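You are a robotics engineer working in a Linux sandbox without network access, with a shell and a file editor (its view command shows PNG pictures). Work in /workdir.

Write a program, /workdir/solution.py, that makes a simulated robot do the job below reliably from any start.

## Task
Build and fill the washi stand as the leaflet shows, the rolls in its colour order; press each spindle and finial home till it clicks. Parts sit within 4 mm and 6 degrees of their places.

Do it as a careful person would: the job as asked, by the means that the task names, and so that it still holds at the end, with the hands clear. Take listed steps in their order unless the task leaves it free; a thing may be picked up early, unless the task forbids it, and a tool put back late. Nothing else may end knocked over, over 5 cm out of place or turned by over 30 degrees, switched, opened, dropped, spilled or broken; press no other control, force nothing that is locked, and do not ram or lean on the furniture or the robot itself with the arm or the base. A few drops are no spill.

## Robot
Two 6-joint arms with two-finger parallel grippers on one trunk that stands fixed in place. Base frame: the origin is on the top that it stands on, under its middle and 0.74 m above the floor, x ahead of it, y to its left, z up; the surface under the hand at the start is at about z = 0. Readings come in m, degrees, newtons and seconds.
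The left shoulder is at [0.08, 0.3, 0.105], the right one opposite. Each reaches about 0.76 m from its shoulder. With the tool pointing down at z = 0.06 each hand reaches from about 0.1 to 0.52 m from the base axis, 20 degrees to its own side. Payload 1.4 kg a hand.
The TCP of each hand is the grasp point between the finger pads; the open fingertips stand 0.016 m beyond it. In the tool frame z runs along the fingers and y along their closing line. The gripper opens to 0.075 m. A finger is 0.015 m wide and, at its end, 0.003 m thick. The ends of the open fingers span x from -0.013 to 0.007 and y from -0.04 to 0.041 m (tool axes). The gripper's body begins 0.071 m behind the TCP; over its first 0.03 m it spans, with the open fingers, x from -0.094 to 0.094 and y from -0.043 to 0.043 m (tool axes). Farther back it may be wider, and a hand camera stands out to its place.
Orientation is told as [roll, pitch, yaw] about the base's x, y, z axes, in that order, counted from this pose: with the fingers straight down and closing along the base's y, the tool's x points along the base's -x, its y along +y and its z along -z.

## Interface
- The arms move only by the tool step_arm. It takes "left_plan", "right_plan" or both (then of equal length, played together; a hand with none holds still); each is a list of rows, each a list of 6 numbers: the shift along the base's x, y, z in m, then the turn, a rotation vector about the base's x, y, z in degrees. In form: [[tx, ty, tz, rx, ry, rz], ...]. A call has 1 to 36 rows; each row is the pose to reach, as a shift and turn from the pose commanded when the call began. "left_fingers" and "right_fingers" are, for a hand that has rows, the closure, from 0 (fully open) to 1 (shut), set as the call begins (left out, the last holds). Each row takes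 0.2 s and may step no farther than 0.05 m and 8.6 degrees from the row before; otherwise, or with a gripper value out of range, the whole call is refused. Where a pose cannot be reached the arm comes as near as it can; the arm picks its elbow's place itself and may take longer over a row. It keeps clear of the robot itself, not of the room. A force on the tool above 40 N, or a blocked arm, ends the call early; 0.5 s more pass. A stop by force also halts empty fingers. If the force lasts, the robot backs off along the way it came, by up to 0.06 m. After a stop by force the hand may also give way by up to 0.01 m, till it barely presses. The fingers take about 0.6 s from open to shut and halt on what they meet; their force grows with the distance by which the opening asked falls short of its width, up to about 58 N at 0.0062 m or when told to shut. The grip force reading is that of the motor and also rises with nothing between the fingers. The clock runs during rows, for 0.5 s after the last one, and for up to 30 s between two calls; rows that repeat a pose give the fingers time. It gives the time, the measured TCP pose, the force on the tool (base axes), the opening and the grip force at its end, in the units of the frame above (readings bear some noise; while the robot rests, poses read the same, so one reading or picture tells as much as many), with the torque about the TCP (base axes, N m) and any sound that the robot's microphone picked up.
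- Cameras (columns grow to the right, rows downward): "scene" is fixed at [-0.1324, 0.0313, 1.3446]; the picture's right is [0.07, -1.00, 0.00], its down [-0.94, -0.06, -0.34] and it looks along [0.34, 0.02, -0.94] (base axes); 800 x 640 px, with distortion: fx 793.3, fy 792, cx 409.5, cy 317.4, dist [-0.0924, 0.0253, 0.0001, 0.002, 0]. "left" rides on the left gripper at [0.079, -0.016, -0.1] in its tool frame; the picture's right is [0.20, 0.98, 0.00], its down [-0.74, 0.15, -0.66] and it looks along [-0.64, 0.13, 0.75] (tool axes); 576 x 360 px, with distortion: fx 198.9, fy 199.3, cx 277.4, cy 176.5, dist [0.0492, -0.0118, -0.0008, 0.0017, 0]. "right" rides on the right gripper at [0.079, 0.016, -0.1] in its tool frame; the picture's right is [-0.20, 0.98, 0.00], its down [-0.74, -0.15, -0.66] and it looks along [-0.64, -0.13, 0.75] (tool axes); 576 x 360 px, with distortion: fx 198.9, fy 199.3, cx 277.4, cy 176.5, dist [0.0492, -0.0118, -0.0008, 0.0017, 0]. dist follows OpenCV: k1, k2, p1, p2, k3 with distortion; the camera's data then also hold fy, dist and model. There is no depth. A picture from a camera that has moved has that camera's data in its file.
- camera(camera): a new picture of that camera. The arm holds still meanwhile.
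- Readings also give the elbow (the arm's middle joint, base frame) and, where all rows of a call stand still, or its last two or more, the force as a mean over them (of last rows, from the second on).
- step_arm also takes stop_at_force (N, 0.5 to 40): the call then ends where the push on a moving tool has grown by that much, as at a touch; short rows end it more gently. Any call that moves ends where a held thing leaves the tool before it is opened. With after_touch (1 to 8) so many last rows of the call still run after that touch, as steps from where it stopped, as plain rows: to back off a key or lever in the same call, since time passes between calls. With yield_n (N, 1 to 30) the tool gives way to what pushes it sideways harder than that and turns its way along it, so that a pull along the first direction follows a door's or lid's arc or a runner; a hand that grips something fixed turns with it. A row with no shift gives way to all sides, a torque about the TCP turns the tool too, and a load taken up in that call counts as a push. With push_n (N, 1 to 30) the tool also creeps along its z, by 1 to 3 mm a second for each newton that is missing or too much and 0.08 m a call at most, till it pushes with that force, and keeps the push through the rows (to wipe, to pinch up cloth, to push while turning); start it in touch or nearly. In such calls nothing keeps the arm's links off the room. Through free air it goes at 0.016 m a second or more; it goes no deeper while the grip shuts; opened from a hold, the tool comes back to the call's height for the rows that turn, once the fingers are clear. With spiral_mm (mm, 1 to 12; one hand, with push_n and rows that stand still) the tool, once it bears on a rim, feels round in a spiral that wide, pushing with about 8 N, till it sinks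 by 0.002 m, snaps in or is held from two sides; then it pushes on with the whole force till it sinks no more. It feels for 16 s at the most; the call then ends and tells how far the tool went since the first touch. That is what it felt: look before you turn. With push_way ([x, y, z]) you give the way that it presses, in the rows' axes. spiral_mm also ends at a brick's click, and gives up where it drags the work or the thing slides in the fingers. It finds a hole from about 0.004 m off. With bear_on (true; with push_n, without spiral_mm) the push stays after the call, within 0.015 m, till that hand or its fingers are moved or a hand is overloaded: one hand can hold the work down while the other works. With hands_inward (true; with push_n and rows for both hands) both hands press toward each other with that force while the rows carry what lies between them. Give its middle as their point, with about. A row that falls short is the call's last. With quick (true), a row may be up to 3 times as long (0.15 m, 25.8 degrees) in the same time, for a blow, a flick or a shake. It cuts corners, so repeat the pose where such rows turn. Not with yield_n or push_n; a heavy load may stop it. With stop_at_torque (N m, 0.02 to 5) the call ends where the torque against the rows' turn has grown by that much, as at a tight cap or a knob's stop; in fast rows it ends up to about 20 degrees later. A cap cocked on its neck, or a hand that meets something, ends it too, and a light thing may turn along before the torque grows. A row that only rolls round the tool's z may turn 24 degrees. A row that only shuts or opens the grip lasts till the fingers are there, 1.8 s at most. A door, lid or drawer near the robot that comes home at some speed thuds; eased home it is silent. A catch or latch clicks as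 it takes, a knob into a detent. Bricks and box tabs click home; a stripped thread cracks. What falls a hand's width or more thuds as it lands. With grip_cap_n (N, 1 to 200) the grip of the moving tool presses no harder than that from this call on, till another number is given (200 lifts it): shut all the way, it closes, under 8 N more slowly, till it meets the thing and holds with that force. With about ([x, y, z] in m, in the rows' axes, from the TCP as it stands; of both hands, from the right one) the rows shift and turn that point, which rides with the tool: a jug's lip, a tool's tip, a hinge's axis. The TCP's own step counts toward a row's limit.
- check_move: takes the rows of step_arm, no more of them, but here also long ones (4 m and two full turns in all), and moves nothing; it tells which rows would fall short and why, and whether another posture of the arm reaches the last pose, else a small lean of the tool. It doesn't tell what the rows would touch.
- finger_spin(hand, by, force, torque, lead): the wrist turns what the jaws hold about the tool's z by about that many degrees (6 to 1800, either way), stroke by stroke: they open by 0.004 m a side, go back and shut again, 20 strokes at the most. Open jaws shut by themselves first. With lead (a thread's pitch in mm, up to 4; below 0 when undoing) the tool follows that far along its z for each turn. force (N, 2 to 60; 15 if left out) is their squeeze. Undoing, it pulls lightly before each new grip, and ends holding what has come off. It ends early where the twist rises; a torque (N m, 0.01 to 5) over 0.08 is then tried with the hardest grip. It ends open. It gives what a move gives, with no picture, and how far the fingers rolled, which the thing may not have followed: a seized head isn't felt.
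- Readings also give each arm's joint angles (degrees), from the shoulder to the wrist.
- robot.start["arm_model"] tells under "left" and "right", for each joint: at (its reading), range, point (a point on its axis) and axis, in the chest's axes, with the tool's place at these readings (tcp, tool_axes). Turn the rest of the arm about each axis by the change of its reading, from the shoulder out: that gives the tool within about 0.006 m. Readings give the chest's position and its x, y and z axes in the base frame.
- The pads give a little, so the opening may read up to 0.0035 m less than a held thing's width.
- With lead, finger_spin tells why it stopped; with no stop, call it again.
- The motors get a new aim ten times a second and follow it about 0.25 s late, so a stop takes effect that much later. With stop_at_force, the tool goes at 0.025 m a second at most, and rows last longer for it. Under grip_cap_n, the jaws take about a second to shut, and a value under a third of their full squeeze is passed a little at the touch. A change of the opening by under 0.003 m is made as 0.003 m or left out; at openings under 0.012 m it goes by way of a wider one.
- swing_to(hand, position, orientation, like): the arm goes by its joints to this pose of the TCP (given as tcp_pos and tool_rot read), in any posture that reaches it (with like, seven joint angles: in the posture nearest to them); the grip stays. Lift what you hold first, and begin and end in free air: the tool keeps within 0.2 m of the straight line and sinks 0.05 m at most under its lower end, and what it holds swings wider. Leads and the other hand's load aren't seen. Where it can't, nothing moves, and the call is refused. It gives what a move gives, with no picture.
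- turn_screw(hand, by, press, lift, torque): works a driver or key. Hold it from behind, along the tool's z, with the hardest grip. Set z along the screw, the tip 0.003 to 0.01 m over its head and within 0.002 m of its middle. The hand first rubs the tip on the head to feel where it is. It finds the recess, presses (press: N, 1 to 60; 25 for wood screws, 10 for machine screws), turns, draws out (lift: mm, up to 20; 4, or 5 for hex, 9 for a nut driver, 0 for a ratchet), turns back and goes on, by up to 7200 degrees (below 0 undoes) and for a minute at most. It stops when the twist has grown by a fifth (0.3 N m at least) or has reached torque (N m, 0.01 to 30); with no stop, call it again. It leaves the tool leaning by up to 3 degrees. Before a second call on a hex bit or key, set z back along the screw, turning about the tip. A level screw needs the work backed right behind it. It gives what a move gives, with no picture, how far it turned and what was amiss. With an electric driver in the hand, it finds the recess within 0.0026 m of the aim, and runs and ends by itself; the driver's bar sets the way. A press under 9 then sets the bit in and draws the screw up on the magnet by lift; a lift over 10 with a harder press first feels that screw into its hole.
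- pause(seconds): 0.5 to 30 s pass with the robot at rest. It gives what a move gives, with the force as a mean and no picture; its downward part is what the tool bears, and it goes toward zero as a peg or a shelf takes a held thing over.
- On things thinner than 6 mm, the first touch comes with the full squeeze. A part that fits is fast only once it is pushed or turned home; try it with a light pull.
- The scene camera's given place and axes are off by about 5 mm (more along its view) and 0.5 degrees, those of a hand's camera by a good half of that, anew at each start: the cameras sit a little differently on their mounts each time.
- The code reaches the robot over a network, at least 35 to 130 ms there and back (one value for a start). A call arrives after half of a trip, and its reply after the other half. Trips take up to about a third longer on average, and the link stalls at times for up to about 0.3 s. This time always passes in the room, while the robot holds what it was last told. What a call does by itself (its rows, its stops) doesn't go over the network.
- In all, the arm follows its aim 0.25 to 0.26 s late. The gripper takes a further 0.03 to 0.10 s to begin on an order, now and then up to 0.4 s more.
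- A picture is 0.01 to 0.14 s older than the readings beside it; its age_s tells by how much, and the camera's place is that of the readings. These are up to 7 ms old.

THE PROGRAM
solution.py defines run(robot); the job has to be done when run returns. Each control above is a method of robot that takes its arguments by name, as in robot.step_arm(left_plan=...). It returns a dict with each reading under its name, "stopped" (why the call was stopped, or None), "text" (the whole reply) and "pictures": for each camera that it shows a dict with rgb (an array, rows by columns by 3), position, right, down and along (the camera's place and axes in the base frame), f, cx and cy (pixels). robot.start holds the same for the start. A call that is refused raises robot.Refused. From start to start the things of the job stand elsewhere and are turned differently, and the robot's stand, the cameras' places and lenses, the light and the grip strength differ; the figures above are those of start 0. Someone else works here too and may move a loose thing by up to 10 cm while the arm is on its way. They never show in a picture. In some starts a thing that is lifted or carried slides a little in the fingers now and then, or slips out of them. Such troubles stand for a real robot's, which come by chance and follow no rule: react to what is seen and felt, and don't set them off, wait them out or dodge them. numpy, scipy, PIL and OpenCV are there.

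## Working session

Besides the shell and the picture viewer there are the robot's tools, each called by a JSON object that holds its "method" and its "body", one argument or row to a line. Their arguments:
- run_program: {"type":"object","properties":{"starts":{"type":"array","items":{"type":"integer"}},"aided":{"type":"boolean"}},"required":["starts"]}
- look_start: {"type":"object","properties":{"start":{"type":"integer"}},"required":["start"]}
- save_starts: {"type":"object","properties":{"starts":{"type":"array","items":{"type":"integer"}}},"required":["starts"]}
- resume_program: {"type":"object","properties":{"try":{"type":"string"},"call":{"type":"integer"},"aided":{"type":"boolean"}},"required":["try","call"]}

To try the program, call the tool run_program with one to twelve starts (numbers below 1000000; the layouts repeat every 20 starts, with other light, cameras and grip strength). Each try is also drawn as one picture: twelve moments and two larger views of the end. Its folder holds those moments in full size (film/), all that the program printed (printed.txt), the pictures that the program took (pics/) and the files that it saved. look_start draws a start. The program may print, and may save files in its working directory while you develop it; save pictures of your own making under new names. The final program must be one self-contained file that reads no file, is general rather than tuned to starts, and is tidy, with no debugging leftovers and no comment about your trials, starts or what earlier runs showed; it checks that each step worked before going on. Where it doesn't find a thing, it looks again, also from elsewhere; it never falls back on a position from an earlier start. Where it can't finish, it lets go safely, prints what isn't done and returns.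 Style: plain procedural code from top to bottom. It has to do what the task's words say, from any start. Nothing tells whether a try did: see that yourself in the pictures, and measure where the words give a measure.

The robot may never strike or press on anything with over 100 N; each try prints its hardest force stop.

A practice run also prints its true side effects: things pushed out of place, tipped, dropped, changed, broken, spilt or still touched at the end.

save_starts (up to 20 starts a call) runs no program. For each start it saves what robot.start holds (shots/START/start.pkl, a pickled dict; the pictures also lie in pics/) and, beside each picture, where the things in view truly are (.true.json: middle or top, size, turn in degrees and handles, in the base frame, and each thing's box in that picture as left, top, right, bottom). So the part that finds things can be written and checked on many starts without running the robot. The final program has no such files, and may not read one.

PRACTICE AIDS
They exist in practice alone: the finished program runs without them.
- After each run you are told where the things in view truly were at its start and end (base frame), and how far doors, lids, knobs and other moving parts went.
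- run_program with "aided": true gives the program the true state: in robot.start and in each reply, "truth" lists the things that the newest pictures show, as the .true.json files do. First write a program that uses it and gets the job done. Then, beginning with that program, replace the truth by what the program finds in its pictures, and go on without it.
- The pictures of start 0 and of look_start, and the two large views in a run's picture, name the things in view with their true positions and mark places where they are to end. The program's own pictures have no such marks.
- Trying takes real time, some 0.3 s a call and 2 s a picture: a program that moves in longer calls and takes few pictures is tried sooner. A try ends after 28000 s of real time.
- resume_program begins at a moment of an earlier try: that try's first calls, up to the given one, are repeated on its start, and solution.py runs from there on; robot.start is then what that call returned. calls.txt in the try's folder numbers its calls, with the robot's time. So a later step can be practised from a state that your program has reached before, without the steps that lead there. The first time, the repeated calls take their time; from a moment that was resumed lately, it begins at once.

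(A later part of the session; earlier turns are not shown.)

```bash
cd /workdir; cat src/35_finding.py
```

```text
# ---------------------------------------------------------------- finding things

# Each material against the grey mat: log red/green, log blue/green, and how dark and how
# bright it may be beside its surroundings.
COLOURS = {'pink': (0.34, 0.16, 0.55, 2.0), 'red': (0.8, -0.06, 0.4, 1.2),
           'orange': (0.45, -0.7, 0.45, 1.3), 'yellow': (0.1, -0.9, 0.55, 1.7),
           'green': (-0.42, -0.58, 0.3, 1.3), 'teal': (-0.82, 0.05, 0.3, 1.3),
           'blue': (-0.25, 0.58, 0.3, 1.3), 'purple': (0.34, 0.43, 0.3, 1.2),
           'black': (0.08, -0.1, 0.0, 0.42), 'white': (-0.02, 0.02, 1.3, 9.0),
           'finial': (0.25, -0.19, 0.25, 0.7), 'spindle': (0.22, -0.28, 0.45, 1.6)}
GRID = 0.002


def ground(points):
    """The height of the table, the mat, the rack or the base under points."""
    height = np.zeros(np.shape(points)[:-1])
    for pose, half, top in [(world['board'], BOARD_HALF, MAT_TOP), (world['base'], BASE_HALF, BASE_TOP),
                            (world['board'] @ frame([RACK_AHEAD, 0, 0]), RACK_HALF, RACK_TOP)]:
        inside = (np.abs(place(inverse(pose), points)[..., :2]) < half).all(-1)
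        height = np.where(inside, top, height)
    return height


def add_colours(view):
    """Give a view its colours against the mat's grey and its brightness against the surroundings."""
    spots = np.mgrid[-0.145:0.145:25j, -0.325:0.325:50j, 0.008:0.008:1j].reshape(3, -1).T
    spots = place(world['board'], spots)
    spots = spots[in_picture(view, spots) & ~hidden(spots, view['camera'][:3, 3],
                                                    view['blockers'] + table_solids()[1:], 0.004)]
    if len(spots) > 30:
        grey = np.median(sample(view['image'], project(view, spots)[None])[0], 0)
        world['grey'][view['name']] = grey / grey.mean()
    image = view['image'] / world['grey'].get(view['name'], world['grey']['scene'])
    image = np.where(view['image'].min(-1, keepdims=True) > 205, image.mean(-1, keepdims=True), image)
    logs, level = np.log(image + 15), image.mean(-1)
    floor = 0.35 * np.percentile(level, 65)
    around = np.exp(cv2.GaussianBlur(np.log(np.maximum(level, floor)), (0, 0), 25))
    view['colours'] = np.dstack([logs[..., 0] - logs[..., 1], logs[..., 2] - logs[..., 1],
                                 level / around, 0.035 + 2.5 / (level + 15)]).astype(np.float32)
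    return view


def seeking(view, name):
    """The view with a map of how much it looks like a part's material, from 0 to 1."""
    material = 'spindle' if name in SPINDLES else name.split()[0]
    if material not in view:
        *hue, darkest, brightest = np.float32(COLOURS[material])
        colours = view['colours']
        depth = np.clip(colours[..., :2] @ hue / np.dot(hue, hue), 0.65, 1.7)
        off_hue = np.linalg.norm(colours[..., :2] - depth[..., None] * hue, axis=-1)
        off_hue /= colours[..., 3] + 0.1 * depth * np.linalg.norm(hue)
        off_level = (colours[..., 2] - np.clip(colours[..., 2], darkest, brightest)) / 0.1
        view[material] = np.exp(-(off_hue**2 + off_level**2) / 2)
    return dict(with_wood(view, 0.2 * view[material]), alike=view[material])


def part_surface(name):
    """Points on a part where it has its own colour, and the normals there."""
    rings = []
    for z0, z1, r0, r1 in SECTIONS[kind_of(name)]:
        for share in np.linspace(0, 1, int((z1 - z0 + 0.003) / 0.005) + 2)[1:-1]:
            rings.append((z0 + share * (z1 - z0), r0 + share * (r1 - r0), z1 - z0, r0 - r1))
    if kind_of(name) == 'roll':
        rings += [(side * ROLL_H / 2, r, 0, side) for side in (1, -1) for r in (0.0178, 0.0188, 0.0198)]
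    if kind_of(name) == 'finial':
        rings += [(FINIAL_H, 0.004, 0, 1), (0, 0.012, 0, -1)]
    points = [circle(z * UP, radius)[::3, 0] for z, radius, _, _ in rings]
    normals = [unit(out * unit(ring * [1, 1, 0]) + up * UP) for ring, (_, _, out, up) in zip(points, rings)]
    return np.vstack(points), np.vstack(normals)


def colour_match(view, name, pose, solids):
    """How well the visible surface of a part in this pose has the part's colour."""
    points, normals = part_surface(name)
    points, eye = place(pose, points), view['camera'][:3, 3]
    facing = (normals @ pose[:3, :3].T * unit(eye - points)).sum(1) > 0.3
    points = points[facing & in_picture(view, points)]
    points = points[~hidden(points, eye, part_solids(name, pose) + solids, -0.0003)
                    & ~hidden(points, eye, view['blockers'], 0.002)]
    return sample(view['alike'], project(view, points[None])).mean() if len(points) > 8 else 0.0


def resting_poses(name, odd):
    """How a part can rest with its middle over the origin: as it usually does, or otherwise."""
    sections = SECTIONS[kind_of(name)]
    low, high, radius = sections[0][0], sections[-1][1], width_of(name) / 2
    centred = frame(-UP * (low + high) / 2)
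    standing = [frame(UP * (high - low) / 2, spin(0, flip)) @ centred for flip in (0, np.pi)]
    lying = [frame(UP * radius, spin(2, heading) @ spin(1, np.pi / 2)) @ centred
             for heading in np.radians(np.arange(0, 360, 15))]
    if name in SPINDLES:
        return standing if odd else lying
    if kind_of(name) == 'roll':
        return lying[:12] if odd else standing[:1]
    return standing[1:] + lying[::2] if odd else standing[:1]


def seeds(view, name, centre, reach, solids, odd):
    """Poses around a centre where a part's footprint covers its colour best."""
    points, normals = part_surface(name)
    poses = resting_poses(name, odd)
    low = np.maximum(centre[:2] - reach, [-0.04, world['board'][1, 3] - 0.56]) - 0.04
    high = np.minimum(centre[:2] + reach, world['board'][:2, 3] + [0.34, 0.56]) + 0.04
    grid = np.moveaxis(np.mgrid[low[0]:high[0]:GRID, low[1]:high[1]:GRID, 0:1][..., 0], 0, -1)
    grid[..., 2] = ground(grid)
    height = np.mean([place(pose, points)[normals @ pose[2, :3] > 0.4, 2].mean() for pose in poses])
    tops = grid + height * UP
    alike = sample(view['alike'], project(view, tops)) * in_picture(view, tops)
    lit = alike > 0.05
    alike[lit] *= ~hidden(tops[lit], view['camera'][:3, 3], view['blockers'] + solids, 0.001)
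    responses = []
    for pose in poses:
        cells = np.round(place(pose, points)[normals @ pose[2, :3] > 0.4, :2] / GRID).astype(int) + 35
        footprint = np.zeros((71, 71), np.float32)
        np.add.at(footprint, tuple(cells.T), 1 / len(cells))
        responses.append(cv2.filter2D(alike, -1, cv2.GaussianBlur(footprint, (0, 0), 0.8)
                                      - 0.8 * cv2.GaussianBlur(footprint, (0, 0), 7)))
    best = np.max(responses, 0) * (np.linalg.norm(grid[..., :2] - centre[:2], axis=-1) < reach)
    peaks = np.argwhere((best == cv2.dilate(best, np.ones((11, 11)))) & (best > max(0.08, 0.5 * best.max())))
    peaks = sorted(map(tuple, peaks), key=lambda peak: -best[peak])[:6]
    order = [np.argsort([-response[peak] for response in responses]) for peak in peaks]
    return [frame(grid[peak]) @ poses[k] for peak, ranks in zip(peaks, order)
            for k in ranks[:6 if odd else 1]]


def turned_over(name, pose):
    """The pose with a part's ends swapped and its thick middle left in place."""
    middle = BODY[name] / 2 if name in SPINDLES else 0
    return pose @ frame(UP * middle, spin(0, np.pi)) @ frame(-UP * middle)


def on_a_step(name, pose):
    """The pose itself or, across a step in the ground, lying level on it and leaning on it."""
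    foot = middle_of(name, pose) * [1, 1, 0]
    rim = circle(0 * UP, width_of(name) / 2)[:, 0]
    heights, under = ground(foot + rim), ground(foot)
    if np.ptp(heights) == 0 or name in SPINDLES or pose[2, 2] < 0.9:
        return [pose]
    uphill = unit((heights - heights.mean()) @ rim)
    slope = min(np.ptp(heights) / (np.ptp((rim @ uphill)[heights < heights.max()]) + 1e-6), 0.4)
    leaning = nudge(np.r_[np.cross(uphill, UP) * np.arcsin(slope), UP * slope * (rim @ uphill).max()],
                    foot + heights.min() * UP)
    return [raised(pose, heights.max() - under), raised(pose, heights.min() - under),
            leaning @ raised(pose, heights.min() - under)]


def fit_resting(view, name, pose, solids):
    """Fit a part that rests near this pose; the result's score tells how surely it is there."""
    tilt, height = (4, 1.2) if 0.9 < pose[2, 2] < 0.999 else (0.7, 0.5)
    wood = 0.5 if kind_of(name) == 'finial' or (name in SPINDLES and pose[2, 2] < 0.9) else 0
    result = fit_part(view, name, pose, spread_of([tilt, tilt, 8], [4, 4, height]), solids, wood)
    colour = colour_match(view, name, result['pose'], solids)
    points = part_surface(name)[0]
    points = place(result['pose'], points[np.hypot(*points.T[:2]) > 0.01])
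    points = np.vstack([points, middle_of(name, result['pose'])])
    sure = (result['merit'] > 0.4 and colour > 0.35 and result['merit'] + colour > 1.05
            and distance_to(points, solids).min() > -0.004)
    usual = 1 if points[:, 2].min() < RACK_TOP - 0.003 or name == 'tall' else 0.8
    return dict(result, colour=colour,
                score=sure * usual * (result['merit'] - 0.3) * colour * result['count'])


def find_part(view, name, centre, reach, odd=False):
    """The best fit of a part within reach of a centre."""
    view, solids = seeking(view, name), table_solids(but=[name])
    poses = seeds(view, name, centre, reach, solids, odd)
    if name in SPINDLES:
        holes = [world['board'] @ frame([RACK_AHEAD, y, RACK_TOP])
                 for y in ([-0.075, 0, 0.075] if odd else [0] if name == 'tall' else [])]
        poses += [turned_over(name, pose) for pose in poses if not odd]
        poses += [hole for hole in holes if np.linalg.norm(hole[:2, 3] - centre[:2]) < reach]
    if view['name'] == 'scene':
        poses = [pose for pose in poses if not any(
            other == name and np.linalg.norm(middle_of(name, pose) - spot) < 0.02 for other, spot in world['mirages'])]
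    fits = [fit_resting(view, name, start, solids) for pose in poses for start in on_a_step(name, pose)]
    return max(fits, key=lambda result: result['score'], default={'score': 0})


def in_plain_view(view, name, pose):
    points = place(pose, part_surface(name)[0])
    return np.mean(in_picture(view, points) & ~hidden(points, view['camera'][:3, 3],
                                                      view['blockers'] + table_solids(but=[name])[1:], 0.002)) > 0.7


def spot_parts(view, names, centre, reach, odd=False):
    """Search a picture for parts and note those that it shows, the surest first."""
    fits = {name: find_part(view, name, centre, reach, odd) for name in names}
    found = []
    while fits:
        name = max(fits, key=lambda name: fits[name]['score'])
        best = fits.pop(name)
        if best['score'] < 5:
            break
        world['parts'][name] = best['pose']
        found.append(name)
        for other, result in fits.items():
            if result['score'] and np.linalg.norm(middle_of(other, result['pose'])
                                                  - middle_of(name, best['pose'])) < 0.08:
                fits[other] = find_part(view, other, centre, reach, odd)
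    return found


def review(view, centre, reach):
    """Bring what is known of the loose parts around a centre up to date."""
    near = {name: world['parts'].pop(name) for name in loose_parts() if name in world['parts']
            and np.linalg.norm((middle_of(name, world['parts'][name]) - centre)[:2]) < reach - 0.01}
    names = [name for name in loose_parts() if name not in world['parts'] or name in SPINDLES]
    spot_parts(view, names, centre, reach)
    for name, pose in near.items():
        middle = middle_of(name, pose)
        if distance_to(middle, table_solids()[3:]) < 0.004:
            continue
        for twin in FINIALS.values() if kind_of(name) == 'finial' else [name]:
            if twin in world['parts'] or twin not in names:
                continue
            if not in_plain_view(view, twin, pose):
                world['parts'][twin] = pose
            else:
                spot_parts(view, [twin], middle, 0.03, odd=True)
            break


def sweep(view, outline, around, reach, degrees, grid):
    """The level pose, of a grid of them around one, in which an outline lies best on the picture."""
    outline = outline[::len(outline) // 150 + 1]
    grain = cv2.GaussianBlur(view['grain'], (0, 0), 3)
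    offsets = np.arange(-reach, reach, grid)
    best, found = -1e9, around
    for yaw in np.radians(np.arange(-degrees, degrees + 1, 3)):
        for ahead in offsets:
            pose = frame([ahead, 0, 0]) @ around @ frame(0 * UP, spin(2, yaw))
            edges = carried(pose, outline)
            points = edges[:, 0] + np.outer(offsets, [0, 1, 0])[:, None]
            seen = sample(grain, project(view, points)) * in_picture(view, points)[..., None]
            merit = seen.reshape(len(offsets), -1) @ grain_wanted(*as_seen(view, edges)[1:]).ravel()
            if merit.max() > best:
                best, found = merit.max(), frame([0, offsets[merit.argmax()], 0]) @ pose
    return found


def fit_level(view, edges, pivot, degrees, millimetres):
    """Fit edges that can only slide and turn on the table."""
    return fit(view, lambda motion: carried(motion, edges), pivot,
               spread_of([0.001, 0.001, degrees], [millimetres, millimetres, 0.001]))


def find_board(view):
    """Place the board and the base by the scene camera's picture, and true up that camera."""
    board = sweep(view, board_outline(np.eye(4)), frame([0.35, 0, 0]), 0.25, 12, 0.01)
    world['board'], world['base'] = board, board @ frame([BASE_AHEAD, 0, 0])
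    edges = visible_edges(view, np.vstack([board_outline(board), base_outline(world['base'])]),
                          table_solids())
    motion = fit_level(view, edges, board[:3, 3], 2, 8)['motion']
    world['board'], world['base'] = motion @ world['board'], motion @ world['base']
    edges = carried(motion, edges)
    full = fit(view, lambda motion: carried(motion, edges), board[:3, 3], spread_of(0.5, [3, 3, 10]))
    view['camera'] = world['scene camera'] = inverse(full['motion']) @ view['camera']
    return full['share'] > 0.5


def stand_outline(eye):
    """The edges of the base and of the spindles that are home in it."""
    return np.vstack([base_outline(world['base'])] + [part_outline(size, world['parts'][size], eye)
                                                      for size in SPINDLES if size in world['fitted']])


def fit_stand(view, degrees, millimetres):
    edges = visible_edges(view, stand_outline(view['camera'][:3, 3]), table_solids())
    return fit_level(view, edges, world['base'][:3, 3], degrees, millimetres)


def move_stand(motion):
    world['base'] = motion @ world['base']
    for name in world['fitted']:
        world['parts'][name] = motion @ world['parts'][name]


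def follow_stand(view):
    """If the stand is not where it was, find where the picture shows it; tell whether it had moved."""
    here = fit_stand(view, 0.5, 1.5)
    if here['count'] < 80 or here['merit'] > 0.35:
        return False
    motion = sweep(view, base_outline(np.eye(4)), world['base'], 0.12, 45, 0.005) @ inverse(world['base'])
    move_stand(motion)
    there = fit_stand(view, 2, 4)
    moved = there['count'] > 80 and there['merit'] > max(here['merit'] + 0.2, 0.45)
    move_stand(there['motion'] if moved else inverse(motion))
    return moved


def look(robot, hand):
    """A picture from a hand's camera, with that camera's true pose."""
    view = make_view(hand, robot.camera(camera=hand)['pictures'][hand])
    note_pose(hand, view['camera'] @ inverse(arms[hand]['given']))
    settle_view(view, hand)
    if arms[hand]['trued'] and follow_stand(view):
        settle_view(view, hand)
    return add_colours(view)


def scene_view(picture):
    view = make_view('scene', picture)
    view['blockers'] = arm_solids('left') + arm_solids('right')
    if 'scene camera' in world:
        view['camera'] = world['scene camera']
        follow_stand(view)
    elif not find_board(view):
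        del world['scene camera']
        raise Failed('the board is not seen')
    view['blockers'] += furniture()
    return add_colours(view)
```

```bash
cd /workdir; cat src/40_motion.py src/50_grips.py
```

```text
# ---------------------------------------------------------------- keeping clear

def skin(corners, spacing):
    """Points spread over the surface of a convex piece."""
    points = []
    for triangle in corners[ConvexHull(corners).simplices]:
        count = int(np.linalg.norm(triangle - triangle[[1, 2, 0]], axis=1).max() / 0.002) + 1
        points += [np.array([a, b, count - a - b]) @ triangle / count
                   for a in range(count + 1) for b in range(count + 1 - a)]
    kept, points = list(corners), np.array(points)
    gaps = np.linalg.norm(points[:, None] - corners, axis=-1).min(1)
    while gaps.max() > spacing:
        kept.append(points[gaps.argmax()])
        gaps = np.minimum(gaps, np.linalg.norm(points - kept[-1], axis=1))
    return np.array(kept)


FINGER_SKIN = np.vstack([skin(piece, spacing) for piece, spacing
                         in zip(gripper_pieces(0), (0.005, 0.011, 0.016))])
PALM_SKIN = skin(gripper_pieces(0)[-1], 0.018)


def hand_balls(hand, opening, holds=None):
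    """The hand, its camera and what it holds, as balls (x, y, z, radius) in the tool frame."""
    finger = FINGER_SKIN + [0, opening / 2, 0]
    points = np.vstack([finger, finger * [1, -1, 1], PALM_SKIN])
    if holds:
        rims = [circle(z * UP, r)[::6, 0] for z0, z1, r0, r1 in SECTIONS[kind_of(holds[0])]
                for z, r in zip(np.linspace(z0, z1, 4), np.linspace(r0, r1, 4))]
        points = np.vstack([points, place(holds[1], np.vstack(rims))])
    camera = np.array([0.086, -0.017 * SIDE[hand], -0.106])
    stalk = [np.r_[point, 0.01] for point in np.linspace([0, 0, -0.1], camera, 5)]
    motor = [(-CRANK, 0, z, 0.04) for z in (-0.12, -0.15, -0.18)]
    return np.vstack([np.column_stack([points, np.zeros(len(points))]), stalk, motor,
                      np.r_[camera, CAMERA_R]])


def room_solids(hand, other_tool=None):
    """The table and all that a hand has to keep clear of beside the things of the job."""
    table = ('hull', np.array([[0, 0, 1.0, 0]]))
    return [table] + furniture() + arm_solids(OTHER[hand], other_tool)


def clearance(hand, tools, balls, solids):
    """For each tool pose, the least gap between the hand or its forearm and the solids."""
    if not len(tools):
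        return np.zeros(0)
    links = arm_chain(hand, arm_joints(hand, tools))[1]
    forearm = np.concatenate([np.linspace(links[:, 1], links[:, 2], 6, axis=1), links[:, 3:]], 1)
    points = np.concatenate([place(tools, balls[:, :3]), forearm], 1)
    return (distance_to(points, solids) - np.r_[balls[:, 3], [0.045] * 7]).min(1)


# ---------------------------------------------------------------- moving

def step(robot, hand, poses, origin=None, **options):
    """Take a hand through poses, given as it would read them, from where it is or from an origin."""
    origin = arms[hand]['read'] if origin is None else origin
    rows = [np.r_[pose[:3, 3] - origin[:3, 3], np.degrees(difference(pose, origin)[:3])].tolist()
            for pose in poses]
    reply = take_readings(robot.step_arm(**{hand + '_plan': rows}, **options))
    if arms[hand]['holds'] and arms[hand]['opening'] < arms[hand]['gripped'] - 0.005:
        lose(hand)
    return reply


def lose(hand):
    """Note that a part has left the fingers, and where."""
    name, held = arms[hand]['holds']
    arms[hand]['holds'] = None
    world['parts'].pop(name, None)
    world['last seen'][name] = middle_of(name, true_tool(hand) @ held)
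    raise Failed('it slipped from the fingers')


def closure(opening):
    return float(np.clip(1 - opening / FULL_OPENING, 0, 1))


def set_fingers(robot, hand, opening, force=200):
    return step(robot, hand, [arms[hand]['read']], grip_cap_n=force, **{hand + '_fingers': closure(opening)})


def in_strides(poses, stride):
    """So few of a dense run of poses that no row is longer than the stride or 8 degrees."""
    turns = np.linalg.norm(turn_of(poses[1:, :3, :3] @ np.swapaxes(poses[:-1, :3, :3], 1, 2)), axis=1)
    shifts = np.linalg.norm(np.diff(poses[:, :3, 3], axis=0), axis=1)
    run = np.r_[0, np.cumsum(np.maximum(shifts / stride, turns / np.radians(7.5)))]
    count = int(run[-1]) + 1
    return poses[np.abs(run[:, None] - np.linspace(0, run[-1], count + 1)[1:]).argmin(0)]


def through(corners, count):
    return np.vstack([np.linspace(a, b, count) for a, b in zip(corners, corners[1:])])


def route(hand, goal, opening):
    """Joint angles to pass on a way to the goal that keeps clear of everything."""
    arm = arms[hand]
    start, end = arm_joints(hand, true_tool(hand)), arm_joints(hand, goal)
    balls = hand_balls(hand, max(opening, arm['opening']), arm['holds'])
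    solids = table_solids() + room_solids(hand)
    ends = np.array([true_tool(hand), goal])
    at_ends = clearance(hand, ends, balls, solids) - 0.003
    lift, chance = np.radians([0, -1, 0, 0, 0, 0]), np.random.default_rng(0)
    ways = [[start, start + a * lift, end + b * lift, end]
            for a in (0, 6, 12, 20, 30) for b in (0, 6, 12, 20, 30)]
    for scatter in chance.normal(size=(150, 6)) * [0.4, 0.3, 0.4, 0.4, 0.4, 0.4]:
        middle = np.clip((start + end) / 2 + 15 * lift + scatter, JOINT_LOW + 0.1, JOINT_HIGH - 0.1)
        ways.append([start, start + 8 * lift, middle, end + 8 * lift, end])
    ways.sort(key=lambda way: np.linalg.norm(np.diff(way, axis=0), axis=1).sum())
    for margin in (0.03, 0.015):
        for way in ways:
            tools = in_strides(arm_chain(hand, through(way, 100))[0], 0.02)
            away = np.linalg.norm(tools[:, None, :3, 3] - ends[:, :3, 3], axis=-1)
            needed = np.minimum((at_ends + 0.15 * away).min(1), margin)
            if all((clearance(hand, tools[k::3], balls, solids) > needed[k::3]).all()
                   for k in range(min(3, len(tools)))):
                return way
    raise Failed(f'the {hand} arm has no clear way')


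def travel(robot, hand, goal, opening=None):
    """Take a hand through free air to a pose, first straight up if it is among things."""
    lifts = raised(true_tool(hand), np.arange(0, 0.13, 0.01))
    gaps = clearance(hand, lifts, hand_balls(hand, arms[hand]['opening'], arms[hand]['holds']),
                     table_solids() + room_solids(hand))
    clear = (np.minimum(gaps, 0.01) - (joint_room(arm_joints(hand, lifts)) < 0)).argmax()
    if clear:
        glide(robot, hand, lifts[clear])
    fingers = {} if opening is None else {hand + '_fingers': closure(opening)}
    tools = arm_chain(hand, through(route(hand, goal, opening or arms[hand]['opening']), 200))[0]
    joints = np.clip(joints_for(hand, tools), JOINT_LOW + 0.01, JOINT_HIGH - 0.01)
    poses = in_strides(arm_chain(hand, joints)[0], 0.04)
    for rows in np.array_split(np.concatenate([poses, poses[-1:]]), len(poses) // 36 + 1):
        reply = step(robot, hand, rows, **fingers)
        if reply['stopped']:
            step(robot, hand, [arms[hand]['read']] * 3)
            raise Failed(f"the {hand} arm was stopped: {reply['stopped']}")


def glide(robot, hand, goal, stride=0.02, **options):
    """Take a hand straight to a pose."""
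    read = arms[hand]['read']
    change = difference(arm_chain(hand, joints_for(hand, goal))[0], read)
    count = int(max(np.linalg.norm(change[3:]) / stride, np.linalg.norm(change[:3]) / 0.1)) + 1
    shares = np.minimum(np.arange(1, min(count + 2, 37)) / count, 1)
    return step(robot, hand, [nudge(change * share, read[:3, 3]) @ read for share in shares], **options)


def settle(robot, hand, goal, within=0.001, tries=6):
    """Correct a hand's pose till the soft joints have brought it to the goal."""
    for _ in range(tries):
        off = difference(goal, true_tool(hand))
        if np.linalg.norm(off[3:] * [1, 1, 0.6]) < within and np.linalg.norm(off[:3]) < 0.02:
            return
        glide(robot, hand, goal)


def shift(robot, hand, height):
    """Move a hand's command straight up or down, wherever the hand has got to."""
    count = int(abs(height) / 0.02) + 1
    return step(robot, hand, raised(arms[hand]['read'], height * np.minimum(np.arange(1, count + 2) / count, 1)))


def parked(hand):
    """A drawn-in pose, swung away from the stand."""
    swing = SIDE[hand] * np.clip(0.3 + 3 * SIDE[hand] * world['board'][1, 3], 0, 0.9)
    return arm_chain(hand, np.r_[swing, np.radians([-28, 118, 72, 0, 0])])[0]


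def park(robot, hand):
    if np.linalg.norm(difference(parked(hand), true_tool(hand))[3:]) > 0.03:
        travel(robot, hand, parked(hand))


def viewpoint(hand, spot, distance, swing=0.0):
    """A tool pose with room around it from which the hand's camera sees a spot, or None."""
    outward = np.arctan2(spot[1] - 0.3 * SIDE[hand], spot[0] - 0.06)
    turns, tilts, extra = np.mgrid[-0.9:0.91:0.3, -0.1:0.9:0.15, 0:0.13:0.04].reshape(3, -1)
    tools = frame(spot, tool_axes(outward + swing + turns, tilts)) @ frame(np.outer(distance + extra, -UP))
    solids = table_solids() + room_solids(hand, parked(OTHER[hand]))
    gap = clearance(hand, tools, hand_balls(hand, FULL_OPENING), solids)
    possible = (joint_room(arm_joints(hand, tools)) > 10) & (gap > 0.035)
    cost = np.abs(turns) + np.abs(tilts - 0.2) + 8 * extra
    return tools[possible][cost[possible].argmin()] if possible.any() else None


# ---------------------------------------------------------------- choosing a grip

PINCH = np.array([-0.003, 0, 0.0117])           # the point of the tool that goes on a part's axis
TURNS = frame(np.zeros(3), spin(2, np.radians(np.arange(0, 360, 10))))
LEANS = np.radians(np.r_[-140:-60:10, -60:61:5, 70:141:10])
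WIDE, NARROW = 0.016, 0.008                     # how much wider than a part the fingers open
HOVER = 0.055


def grips_at(heights, leans, width, against):
    """Tool poses on a part: where on its axis, how far leaning from it, and what speaks against each."""
    heights = np.broadcast_to(heights, leans.shape)
    return {'poses': frame(np.outer(heights, UP), tool_axes(0, leans)) @ frame(-PINCH),
            'width': width, 'against': against}


def peg_grips(shoulder, way, length, radius):
    """Grips on a spindle's tenon or stud that keep the fingers just off its shoulder."""
    corners = np.array([(6.5, 0, -30), (6.5, 0, 18), (-9, 0, 17), (-48, 0, -30)]) / 1000
    leans = LEANS[np.abs(np.cos(LEANS)) < 0.7]
    finger = (through(corners, 40) - PINCH) @ np.swapaxes(tool_axes(0, leans), 1, 2)
    back = -way * finger[..., 2]
    off = np.where(np.abs(finger[..., 0]) < SPINDLE_R, back, -1).max(1) + 0.002
    begins = off - np.where(np.abs(finger[..., 0]) < 0.001, back, -1).max(1)
    good = length - begins > 0.0065
    return grips_at(shoulder + way * off[good], leans[good], 2 * radius, 0.1 + 0.002 / (length - begins[good]))


def grip_sets(name):
    """The usual grips on a part, then others for tight spots; those on pegs serve only to shift it."""
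    if name in SPINDLES:
        against = 0.1 * np.abs(LEANS)
        return [grips_at(min(0.7 * BODY[name], 0.048), LEANS, width_of(name), against),
                grips_at(0.4 * BODY[name], LEANS, width_of(name), against + 0.2),
                peg_grips(0, -1, TENON, TENON_R[name]), peg_grips(BODY[name], 1, STUD, STUD_R)]
    tips = np.maximum(0.0053 * np.cos(LEANS) + 0.0095 * np.abs(np.sin(LEANS)), 0.005)
    lowest, against = SECTIONS[kind_of(name)][0][0] + 0.0022 + tips, 0.25 * np.abs(LEANS - 0.2)
    return [grips_at(lowest, LEANS, width_of(name), against),
            grips_at(lowest + 0.003, LEANS, width_of(name), against + 0.25)]


def backed_off(tool, distance):
    """The tool drawn back as nearly upward as it can go in the plane of its fingers."""
    across = tool[..., :3, 1]
    return frame(distance * unit(UP - across[..., 2:] * across)) @ tool


def best_turns(hand, name, pose, grips, margins, rise):
    """For each grip on a part in this pose: the best tool pose round the part, its merit and opening.

    A merit near 1 is ample room for the joints and the hand, one below 0 is none.
    """
    tools = pose @ TURNS @ grips['poses'][:, None]
    room = np.minimum(*(joint_room(arm_joints(hand, backed_off(tools, back))) for back in (0, rise)))
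    possible = (room > 4) & (tools[..., 2, 2] < -0.45) & (np.abs(tools[..., 2, 1]) < 0.65)
    ease = np.minimum(room / 14, 1) + room / 400 - 0.4 * np.abs(tools[..., 2, 1])
    solids = table_solids(but=[name]) + room_solids(hand, parked(OTHER[hand]))
    merit, openings = np.full(room.shape, -1.0), np.zeros(room.shape)
    for margin in margins:
        balls = hand_balls(hand, grips['width'] + margin)
        balls[:, 3] += 0.03 * np.linalg.norm(balls[:, :3] * [1, 0, 1] - [0, 0, 0.017], axis=1)
        free = possible & (merit.max(1, keepdims=True) < ease - 0.25)
        free[free] = clearance(hand, tools[free], balls, solids) > 0
        gap = np.minimum(*(clearance(hand, backed_off(tools[free], back), balls, solids)
                           for back in (0.004, 0.018)))
        value = np.minimum(gap / 0.005, 1) + ease[free] - 1 - 0.2 * (margin != margins[0])
        value = np.where(gap > 0, np.maximum(value, 0.01), -1)
        openings[free] = np.where(value > merit[free], grips['width'] + margin, openings[free])
        merit[free] = np.maximum(merit[free], value)
    best = np.arange(len(tools)), merit.argmax(1)
    return {'tools': tools[best], 'merit': merit[best], 'opening': openings[best]}


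def ways_at(name, pose, grips, margins=(WIDE, NARROW), rise=HOVER):
    return {hand: best_turns(hand, name, pose, grips, margins, rise) for hand in SIDE}


def best_move(grips, taking, leaving, favoured=None):
    """The hand and grip that do best both where a part is taken and where it is left."""
    moves = []
    for hand in SIDE:
        merit = np.minimum(taking[hand]['merit'], leaving[hand]['merit'])
        merit = np.where(merit > 0, np.maximum(merit - grips['against'], merit / 100), -1)
        k = merit.argmax()
        moves.append({'hand': hand, 'merit': merit[k], 'tool': taking[hand]['tools'][k], 'rest': None,
                      'opening': taking[hand]['opening'][k], 'width': grips['width']})
    return max(moves, key=lambda move: move['merit'] * (1.2 if move['hand'] == favoured else 1))


def free_poses(name):
    """Poses in which a part can rest on open, level ground; roomy ones near the stand first."""
    spots = np.mgrid[0.14:0.45:0.02, -0.3:0.31:0.02, 0:1].reshape(3, -1).T + [0, world['board'][1, 3], 0]
    spots[:, 2] = ground(spots)
    level = np.ptp(ground(spots[:, None] + circle(0 * UP, 0.035)[::10, 0]), axis=1) == 0
    gap = distance_to(spots + 0.015 * UP, table_solids(but=[name])[1:] + furniture())
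    worth = np.minimum(gap, 0.08) - 0.1 * np.linalg.norm(spots - seat_of('medium')[:3, 3] * [1, 0.5, 1], axis=1)
    chosen = []
    for k in np.argsort(-worth):
        if level[k] and gap[k] > 0.045 and all(np.linalg.norm(spots[k] - spot) > 0.05 for spot in chosen):
            chosen.append(spots[k])
    poses = resting_poses(name, False)[::2] + (resting_poses(name, True)[1:] if kind_of(name) == 'finial' else [])
    pairs = sorted(((a, b) for a in range(min(len(chosen), 12)) for b in range(len(poses))),
                   key=lambda pair: pair[0] // 3 + 9 * (pair[1] > 0 and name not in SPINDLES))
    return [frame(chosen[a]) @ poses[b] for a, b in pairs]


def best_take(name, pose):
    """The merit of the best way to take hold of a part at all."""
    takings = [(grips, ways_at(name, pose, grips)) for grips in grip_sets(name)]
    return max(best_move(grips, taking, taking)['merit'] for grips, taking in takings)


def plan_move(name, favoured=None, aside=False):
    """How to take a part: straight to its place or, where no grip serves both, to a resting pose."""
    sets, (seat, rise) = grip_sets(name), place_of(name)
    takings, seatings, best = [], [], {'merit': -1}
    for grips in sets:
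        takings.append(ways_at(name, world['parts'][name], grips))
        if grips['width'] == width_of(name) and not aside:
            seatings.append(ways_at(name, seat, grips, (NARROW,), rise + 0.015))
            best = max(best, best_move(grips, takings[-1], seatings[-1], favoured), key=lambda move: move['merit'])
            if best['merit'] > 0.5:
                return best
    reachable = [best_move(grips, taking, taking)['merit'] for grips, taking in zip(sets, takings)]
    for pose in free_poses(name) if max(reachable) > best['merit'] else []:
        onward = 1 if aside else best_move(sets[0], ways_at(name, pose, sets[0]), seatings[0])['merit']
        for grips, taking, merit in zip(sets, takings, reachable):
            if min(merit, 0.7 * onward) > max(best['merit'], 0):
                move = best_move(grips, taking, ways_at(name, pose, grips, (NARROW,)), favoured)
                if min(move['merit'], 0.7 * onward) > best['merit']:
                    best = dict(move, merit=min(move['merit'], 0.7 * onward), rest=pose)
        if best['merit'] > min(0.5, 0.8 * max(reachable)):
            break
    return best


def centred(pose):
    """A part's pose in the tool frame once the closing fingers have squared it up."""
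    return frame_along(pose[:3, 3] * [1, 0, 1], pose[:3, 2] * [1, 0, 1])


def tool_for(hand, pose, like):
    """The tool pose, near the given one, that brings the held part to this pose."""
    part = like @ arms[hand]['holds'][1]
    swing = np.cross(part[:3, 2], pose[:3, 2])
    swing = unit(swing) * np.arctan2(np.linalg.norm(swing), part[:3, 2] @ pose[:3, 2])
    return nudge(np.r_[swing, pose[:3, 3] - part[:3, 3]], part[:3, 3]) @ like
```

```bash
cd /workdir; cat src/60_handling.py src/70_run.py; cat dev/trace.py dev/rec.py dev/build.sh
```

```text
# ---------------------------------------------------------------- looking for parts

def ready(robot, hand):
    """Get the other arm out of the way and, the first time, learn this arm's errors at the base."""
    park(robot, OTHER[hand])
    settled = 3 * arms[hand]['trued']
    for distance, swing in [(0.18, 0), (0.12, 0.7), (0.12, -0.7), (0.15, 0.3), (0.15, -0.3), (0.22, 0)]:
        tool = viewpoint(hand, seat_of('medium')[:3, 3], distance, swing) if settled < 3 else None
        if tool is not None:
            travel(robot, hand, tool)
            settled += look(robot, hand)['settled']
    if settled < 2:
        raise Failed(f'the {hand} camera does not make out the board')
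    arms[hand]['trued'] = True


def look_at(robot, spot, distance, swing=0.0):
    """A view of a spot from the nearer hand that can get one, or None."""
    for hand in sorted(SIDE, key=lambda hand: -SIDE[hand] * spot[1]):
        tool = viewpoint(hand, spot, distance, swing)
        if tool is not None:
            ready(robot, hand)
            travel(robot, hand, tool)
            return look(robot, hand)
    return None


def missing_parts():
    return [name for name in loose_parts() if name not in world['parts']]


def search(robot, wanted):
    """Look for parts where they were last, from the scene camera, then all over with the hands."""
    middle = world['board'][:3, 3]
    lasts = [world['last seen'].pop(name) * [1, 1, 0] for name in wanted if name in world['last seen']]
    spots = [np.array([x, y, 0]) for y in middle[1] + np.array([0.36, 0.12, -0.12, -0.36])
             for x in (0.12, middle[0] - 0.03, middle[0] + 0.16)]
    for spot, swing in ([(spot, 0) for spot in lasts] + [(None, 0)]
                        + [(spot, swing) for swing in (0, 0.8, -0.8) for spot in spots]):
        if all(name in world['parts'] for name in wanted):
            return
        if spot is None:
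            for hand in SIDE:
                park(robot, hand)
            view, spot, reach = scene_view(robot.camera(camera='scene')['pictures']['scene']), middle, 0.7
        else:
            view, reach = look_at(robot, spot, 0.17, swing), 0.2
        for odd in (False, True) if view else ():
            spot_parts(view, [name for name in missing_parts() if name in world['handled'] or not odd],
                       spot, reach, odd)
    if not all(name in world['parts'] for name in wanted):
        raise Failed('it is nowhere to be seen')


def check_on(view, name):
    """Review the surroundings of a part; if it is not there, remember that."""
    before = middle_of(name, world['parts'][name])
    review(view, before, 0.15)
    if kind_of(name) == 'finial':
        twins = [twin for twin in FINIALS.values() if twin in loose_parts() and twin in world['parts']]
        twin = min(twins, key=lambda twin: np.linalg.norm(middle_of(twin, world['parts'][twin]) - before), default=name)
        poses = {new: world['parts'].pop(old) for new, old in {name: twin, twin: name}.items() if old in world['parts']}
        world['parts'].update(poses)
    if name not in world['parts']:
        world['mirages'].append((name, before))


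def is_in_place(view, name):
    """Whether the picture shows a part, by its outline and its colour, within 4 mm of its place."""
    view, solids = seeking(view, name), table_solids(but=[name])
    found = fit_part(view, name, place_of(name)[0], spread_of([1.5, 1.5, 0.1], 1.2), solids)
    return (found['merit'] > 0.3 and np.linalg.norm(found['step'][3:]) < 0.004
            and colour_match(view, name, found['pose'], solids) > 0.25)


# ---------------------------------------------------------------- taking and leaving

def close_on(robot, hand, name, tool, width):
    """From just above a part, go down round it and grip it."""
    settle(robot, hand, backed_off(tool, 0.018), 0.0015)
    glide(robot, hand, tool)
    if true_tool(hand)[2, 3] > tool[2, 3] + 0.006:
        shift(robot, hand, 0.04)
        raise Failed('something is under the fingers')
    settle(robot, hand, tool, 0.0012, 3)
    set_fingers(robot, hand, 0, 18 if kind_of(name) == 'roll' else 200)
    world['handled'].add(name)
    if not -0.0045 < arms[hand]['opening'] - width < 0.003:
        set_fingers(robot, hand, width + WIDE)
        raise Failed('the fingers did not close on it')
    arms[hand].update(holds=(name, centred(inverse(true_tool(hand)) @ world['parts'][name])),
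                      gripped=arms[hand]['opening'])


def take(robot, name, aside=False):
    """Pick up a part; give the hand, and the pose to leave it in if it cannot go straight to its place."""
    hand, seen = world['hand'], False
    for _ in range(8):
        search(robot, [name])
        move = plan_move(name, hand, aside)
        if move['merit'] < 0.3 and not seen or move['merit'] < 0:
            if seen:
                raise Failed('no grip on it is within reach')
            view = look_at(robot, middle_of(name, world['parts'][name]), 0.1)
            if view is None:
                raise Failed('it lies out of reach')
        else:
            hand = world['hand'] = move['hand']
            away = difference(backed_off(move['tool'], HOVER), true_tool(hand))
            near = seen and np.linalg.norm(away[3:]) < 0.035
            ready(robot, hand)
            travel(robot, hand, backed_off(move['tool'], 0.03 if near else HOVER), move['opening'])
            view = look(robot, hand)
            if near:
                found = fit_resting(seeking(view, name), name, world['parts'][name], table_solids(but=[name]))
                if found['score'] > 3 and np.linalg.norm(found['step'][3:]) < 0.006:
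                    world['parts'][name] = found['pose']
                    close_on(robot, hand, name, found['motion'] @ move['tool'], move['width'])
                    glide(robot, hand, raised(true_tool(hand), HOVER))
                    return hand, move['rest']
        check_on(view, name)
        seen = name in world['parts']
    raise Failed('it could not be made out from close by')


def measure_hold(view, hand):
    """Measure how the part sits between the fingers; tell how far it had shifted, or None if unseen."""
    name, held = arms[hand]['holds']
    view = seeking(dict(view, blockers=gripper_solids(view['tool'], arms[hand]['opening'])), name)
    best = None
    for degrees, millimetres in [(2.5, 1.2), (12, 5)]:
        spread = spread_of([0.6, degrees, 0.6], [millimetres, 0.5, millimetres], view['tool'][:3, :3])
        result = fit_part(view, name, view['tool'] @ held, spread, table_solids(), 0, place(view['tool'], PINCH))
        if best is None or result['merit'] > best['merit'] + 0.08:
            best = result
    if best['share'] < 0.4:
        return None
    arms[hand]['holds'] = name, inverse(view['tool']) @ best['pose']
    return np.linalg.norm(best['step'] * [0.03, 0.03, 0.03, 1, 1, 1])


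def leaving_tool(hand, pose, rise):
    """The best tool pose that brings the part, as it is held now, to this pose, or None."""
    name, held = arms[hand]['holds']
    for higher in (0, 0.002, 0.005):
        grips = {'poses': inverse(held)[None], 'width': arms[hand]['gripped']}
        ways = best_turns(hand, name, raised(pose, higher), grips, (NARROW,), rise)
        if ways['merit'][0] > 0:
            return ways['tools'][0]
    return None


def let_go(robot, hand, pose, rise):
    name = arms[hand]['holds'][0]
    arms[hand]['holds'], world['parts'][name] = None, pose
    set_fingers(robot, hand, arms[hand]['gripped'] + NARROW + 0.002)
    glide(robot, hand, backed_off(true_tool(hand), rise))


def put_down(robot, hand, wanted=None):
    """Lay the held part on open ground, in the wanted pose if that can be done."""
    name = arms[hand]['holds'][0]
    for pose in ([] if wanted is None else [wanted]) + free_poses(name):
        tool = leaving_tool(hand, pose, HOVER)
        if tool is None:
            continue
        travel(robot, hand, raised(tool, 0.04))
        view = look(robot, hand)
        measure_hold(view, hand)
        review(view, pose[:3, 3], 0.12)
        if distance_to(middle_of(name, pose), table_solids()[1:]) < 0.04:
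            continue
        tool = tool_for(hand, pose, tool)
        settle(robot, hand, raised(tool, 0.008), 0.002)
        glide(robot, hand, tool)
        return let_go(robot, hand, pose, HOVER)
    raise Failed('there is no place to lay it down')


# ---------------------------------------------------------------- putting on

def aim(robot, hand, height, tool):
    """Look at the stand and at the held part, and bring the part to a height over its place."""
    name = arms[hand]['holds'][0]
    for _ in range(4):
        before = world['base']
        view = look(robot, hand)
        stand, shifted = fit_stand(view, 0.3, 1), measure_hold(view, hand)
        if shifted is None or stand['merit'] < 0.25:
            raise Failed('it or the stand is not seen clearly')
        move_stand(stand['motion'])
        seat, rise = place_of(name)
        if shifted < 0.003 and np.abs(world['base'] - before).max() < 0.01:
            tool = tool_for(hand, raised(seat, height), tool)
            settle(robot, hand, tool, 0.001 if kind_of(name) == 'roll' else 0.0006)
            return tool
        tool = bring_over(robot, hand)
    raise Failed('it keeps shifting')


def bring_over(robot, hand):
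    seat, rise = place_of(arms[hand]['holds'][0])
    tool = leaving_tool(hand, seat, rise + 0.015)
    if tool is None:
        raise Failed('it sits too badly in the fingers')
    tool = tool_for(hand, raised(seat, rise + 0.015), tool)
    travel(robot, hand, tool)
    return tool


def height_over_place(hand):
    name, held = arms[hand]['holds']
    return (true_tool(hand) @ held)[2, 3] - place_of(name)[0][2, 3]


def lower(robot, hand, height, tool, aside=np.zeros(3)):
    """Lower the held part to a height over its place; if it catches, ease off and say so."""
    seat = place_of(arms[hand]['holds'][0])[0]
    glide(robot, hand, tool_for(hand, frame(aside) @ raised(seat, height), tool), 0.006)
    short = height_over_place(hand) - height
    if short > 0.004:
        shift(robot, hand, short + 0.003)
    return short <= 0.004


def thread_roll(robot, hand):
    """Slide the held roll down its spindle and leave it there."""
    name = arms[hand]['holds'][0]
    tool, rise = bring_over(robot, hand), place_of(name)[1]
    for _ in range(3):
        tool = aim(robot, hand, rise, tool)
        seat = place_of(name)[0]
        tips = place(tool_for(hand, seat, tool), hand_balls(hand, arms[hand]['opening'])[:, :3])[:, 2].min()
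        end = 0.001 + max(BASE_TOP + 0.001 - tips, 0)
        heights = np.r_[np.arange(rise - 0.02, end + 0.008, -0.02), end]
        if all(lower(robot, hand, height, tool) for height in heights):
            return let_go(robot, hand, seat, rise + 0.02)
        glide(robot, hand, tool_for(hand, raised(seat, rise + 0.005), tool))
    raise Failed('it catches on the spindle')


def start_in(robot, hand):
    """Set the held spindle into its hole, or the held finial onto its stud, with light touches."""
    name = arms[hand]['holds'][0]
    tool, rise = bring_over(robot, hand), place_of(name)[1]
    tool = aim(robot, hand, rise + 0.006, tool)
    across = unit(tool[:3, 1] * [1, 1, 0])
    for ahead, sideways in [(0, 0), (0, 0), (1, 0), (-1, 0), (0, 1), (0, -1), (2, 0), (-2, 0)]:
        aside = 0.0014 * (ahead * np.cross(across, UP) + sideways * across)
        tool = aim(robot, hand, rise + 0.003, tool)
        settle(robot, hand, frame(aside) @ tool, 0.0006, 3)
        if lower(robot, hand, rise - 0.008, tool, aside) and lower(robot, hand, 0.002, tool):
            return
        settle(robot, hand, tool, 0.002)
    raise Failed('it does not go in')


def wrist_lever(hand, tool, point):
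    return np.abs(joint_torques(hand, tool, point)[..., 3:]).max(-1)


def grip_to_press(robot, name):
    """Take hold of a part that sits loose in its place, in the way that loads a wrist least."""
    seat, grips, moves = place_of(name)[0], grip_sets(name)[0], []
    for hand, ways in ways_at(name, seat, grips).items():
        worth = np.minimum(ways['merit'], 0.7) - 8 * wrist_lever(hand, ways['tools'], seat[:3, 3])
        k = np.where(ways['merit'] > 0, worth, -9).argmax()
        if ways['merit'][k] > 0:
            moves.append((worth[k] + 0.15 * (hand == world['hand']), hand, ways['tools'][k], ways['opening'][k]))
    if not moves:
        raise Failed('no grip on it is within reach')
    _, hand, tool, opening = max(moves, key=lambda move: move[0])
    ready(robot, hand)
    travel(robot, hand, raised(tool, 0.045), opening)
    view = look(robot, hand)
    move_stand(fit_stand(view, 0.3, 1)['motion'])
    if not is_in_place(view, name):
        raise Failed('it has not stayed in its place')
    tool = place_of(name)[0] @ inverse(seat) @ tool
    close_on(robot, hand, name, raised(tool, 0.002), grips['width'])
    return hand


def press(robot, hand):
    """Press the held part straight down, harder and harder, till it clicks; then ease off."""
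    name, held = arms[hand]['holds']
    start, joints = arms[hand]['read'], arms[hand]['joints']
    give = joint_torques(hand, start, (start @ held)[:3, 3]) / JOINT_STIFFNESS
    sunk, origin = frame(-UP * np.clip(height_over_place(hand), 0, 0.005)), start
    clicks, force = world['clicks'], 0
    while world['clicks'] == clicks and force < 36:
        force += 6
        poses = sunk @ arm_chain(hand, joints + np.outer([force - 3, force, force], give))[0]
        if step(robot, hand, poses, origin)['stopped']:
            return world['clicks'] > clicks
        origin = poses[-1]
    step(robot, hand, sunk @ arm_chain(hand, joints + np.outer([*range(force - 6, -1, -6), 0], give))[0], origin)
    return world['clicks'] > clicks


# ---------------------------------------------------------------- the job

def fit_peg(robot, hand):
    """Put the held spindle or finial in its place and press it home."""
    name, clicks = arms[hand]['holds'][0], world['clicks']
    start_in(robot, hand)
    for again in range(3):
        lever = wrist_lever(hand, true_tool(hand), place_of(name)[0][:3, 3])
        if world['clicks'] == clicks and (again or lever > 0.075):
            let_go(robot, hand, raised(place_of(name)[0], 0.002), 0.04)
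            hand = grip_to_press(robot, name)
        if world['clicks'] > clicks or press(robot, hand):
            let_go(robot, hand, place_of(name)[0], 0.045)
            return hand
    raise Failed('it does not click')


def make_room(robot, name):
    """If a part can hardly be gripped, deal first with the neighbour that is most in the way."""
    pose = world['parts'][name]
    now = best_take(name, pose)
    gains = {}
    for other in loose_parts() if now < 0.25 else []:
        if other != name and other in world['parts'] and np.linalg.norm(world['parts'][other][:3, 3] - pose[:3, 3]) < 0.16:
            there = world['parts'].pop(other)
            gains[other] = best_take(name, pose) - max(now, 0)
            world['parts'][other] = there
    other = max(gains, key=gains.get, default=None)
    if other is None or gains[other] < 0.2:
        return
    if name in SPINDLES and other == 'tall':
        add_part(robot, other)
    else:
        put_down(robot, *take(robot, other, aside=True))


def add_part(robot, name):
    """Get one part to its place, trying again when something goes wrong."""
    for attempt in range(8):
        try:
            search(robot, [name])
            if attempt or name in SPINDLES[:2]:
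                make_room(robot, name)
            hand, rest = take(robot, name)
            if rest is not None:
                put_down(robot, hand, rest)
                continue
            if kind_of(name) == 'roll':
                thread_roll(robot, hand)
            else:
                hand = fit_peg(robot, hand)
            if not is_in_place(look(robot, hand), name):
                print(name, 'NOT SEEN IN PLACE')
            world['fitted'].append(name)
            return
        except Failed as why:
            print(f'{name}: {why}')
            free_hands(robot)
    raise Failed(f'{name} could not be put in its place')


def free_hands(robot):
    for hand in SIDE:
        try:
            if arms[hand]['holds']:
                put_down(robot, hand)
        except Failed as why:
            print(f'{hand} hand: {why}')


def run(robot):
    take_readings(robot.start)
    for hand in SIDE:
        fit_mount(make_view(hand, robot.start['pictures'][hand]), hand)
    try:
        spot_parts(scene_view(robot.start['pictures']['scene']), PARTS, np.array([0.35, 0, 0]), 0.9)
        search(robot, PARTS)
        for name in PARTS:
            if name not in world['fitted']:
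                add_part(robot, name)
        print('The stand is built and filled.')
    except Failed as why:
        print(f'Stopped: {why}. Not done:', ', '.join(loose_parts() + held_parts()))
    for hand in SIDE:
        park(robot, hand)

def _trace():
    import functools, builtins
    G=globals(); S={'robot':None}
    def P(*a): builtins.print(f"[{S['robot'].n if S['robot'] else 0}]",*a,flush=True)
    G['print']=P; G['_S']=S
    def wrap(name,after):
        f=G[name]
        def g(*a,**k):
            S.setdefault('in',[]).append(name); t=time.process_time()
            try: r=f(*a,**k)
            finally: S['in'].pop(); S.setdefault('cpu',{}); S['cpu'][name]=S['cpu'].get(name,0)+time.process_time()-t
            after(r,*a,**k); return r
        G[name]=g
    mm=lambda v:(np.asarray(v)*1000).round(1)
    def fit_(r,view,*a):
        S['fit']=r; S.setdefault('fits',[]).append(r)
    wrap('fit',fit_)
    def sv(r,view,h): S['sv']=f"{S['fit']['count']}/{S['fit']['share']:.2f} {np.degrees(np.linalg.norm(S['fit']['step'][:3])):.1f}d {np.linalg.norm(S['fit']['step'][3:])*1000:.1f}mm"
    wrap('settle_view',sv)
    def fs(r,view,*a): S['st']=f"{r['count']}/{r['merit']:.2f}"
    wrap('fit_stand',fs)
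    wrap('look',lambda v,robot,h:P('   look',h[0],S['sv'],'stand',S.get('st'),'' if v['settled'] else 'UNSETTLED'))
    wrap('follow_stand',lambda r,v:r and P('STAND MOVED',mm(world['base'][:2,3])))
    def pm(m,name,*a,**k):
        P(' plan',name,f"{m['merit']:.2f}",*([m['hand'],'at',mm(middle_of(name,world['parts'][name])),'ax',world['parts'][name][:3,2].round(2).tolist(),f"lean {np.degrees(np.arctan2(*(-world['parts'][name][:3,2]@m['tool'][:3,[0,2]]))):.0f} w{m['width']*1000:.0f} o{m['opening']*1000:.0f}",'RELAY' if m['rest'] is not None else ''] if 'hand' in m else []))
    wrap('plan_move',pm)
    def fr(r,view,name,*a):
        if not any(x in S['in'] for x in ('spot_parts',)): P(f"   refit {r['score']:.0f} m{r['merit']:.2f} c{r['colour']:.2f}",mm(r['step'][3:]))
    wrap('fit_resting',fr)
    wrap('spot_parts',lambda r,v,names,c,reach,odd=False:names and P('   spot',v['name'],'odd' if odd else '',r if len(r)<9 else len(r),'missing',missing_parts()))
    def mh(r,view,h):
        a,b=S['fits'][-2:]; H=arms[h]['holds'][1]; P(f"   hold {a['count']} m{a['merit']:.2f}/{b['merit']:.2f} s{a['share']:.2f} shift",None if r is None else round(r*1000,1))
    wrap('measure_hold',mh)
    def lo(r,robot,h,height,tool,aside=np.zeros(3)):
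        name,H=arms[h]['holds']; T=true_tool(h)@H
        if kind_of(name)!='roll' or not r or height<0.008: P('  lower',f'{height*1000:.0f}','OK' if r else 'CAUGHT','off',mm(T[:3,3]-place_of(name)[0][:3,3]),'aside',mm(aside[:2]),'F',arms[h]['force'])
    wrap('lower',lo)
    wrap('press',lambda r,robot,h:P('  press',r,f"lever {wrist_lever(h,true_tool(h),place_of(arms[h]['holds'][0])[0][:3,3]):.3f} h {height_over_place(h)*1000:.1f} F",S.get('F'),'after',arms[h]['force']))
    def st(r,robot,h,*a,**k):
        if 'press' in S['in'] and (r.get('heard') or arms[h]['force'][2]>28): S['F']=arms[h]['force']
        if r.get('heard') or r['stopped']: P('  HEARD' if r.get('heard') else '  STOP',r.get('heard'),r['stopped'],S['in'])
    wrap('step',st)
    def ip(r,view,name): P(f"   in place {name} {bool(r)} {S['fit']['count']} m{S['fit']['merit']:.2f}",mm(S['fit']['step'][3:]),f"c{S.get('cm',0):.2f}")
    wrap('colour_match',lambda r,*a:S.update(cm=r))
    wrap('is_in_place',ip)
    wrap('close_on',lambda r,robot,h,name,tool,w:P('  gripped',name,arms[h]['opening'],'off',mm(difference(tool,true_tool(h))[3:])))
    wrap('route',lambda *a:None); wrap('best_take',lambda r,n,p:None)
    wrap('add_part',lambda r,robot,name:P('DONE',name,'t',robot.last.get('t','')))
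    run0=G['run']
    def run(robot):
        S['robot']=robot=robot if hasattr(type(robot),'replays') else Rec(robot)
        try: run0(robot)
        finally: P('cpu',{k:round(v) for k,v in S['cpu'].items() if v>3},round(time.process_time()))
    G['run']=run
_trace()

import pickle, time, copy
np.set_printoptions(precision=1,suppress=True,linewidth=160)
class Rec:
    """records every reply so that a run can be replayed offline"""
    def __init__(s,robot):
        s.r=robot; s.start=robot.start; s.Refused=robot.Refused; s.f=open('log.pkl','wb'); s.n=0; pickle.dump(('start',{},robot.start),s.f)
    def __getattr__(s,name):
        def call(**kw):
            r=getattr(s.r,name)(**kw); s.n+=1; pickle.dump((name,kw,r),s.f); s.f.flush(); s.last=r
            if 'truth' in r and r['truth']: s.truth=r['truth']
            return r
        return call
def overlay(view,edges,scale=2,colour=(255,0,255),im=None):
    if im is None: im=cv2.resize(np.clip(view['image'],0,255).astype(np.uint8),None,fx=scale,fy=scale,interpolation=cv2.INTER_CUBIC)
    for u,v in project(view,edges[:,0]): cv2.circle(im,(int(round((u+.5)*scale-.5)),int(round((v+.5)*scale-.5))),1 if scale>2 else 0,colour,-1)
    return im
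cd /workdir; cat src/*.py dev/rec.py dev/trace.py $@ > solution.py; python3 -m pyflakes solution.py 2>/dev/null | head; python3 -c "import runpy; runpy.run_path('solution.py')"
```

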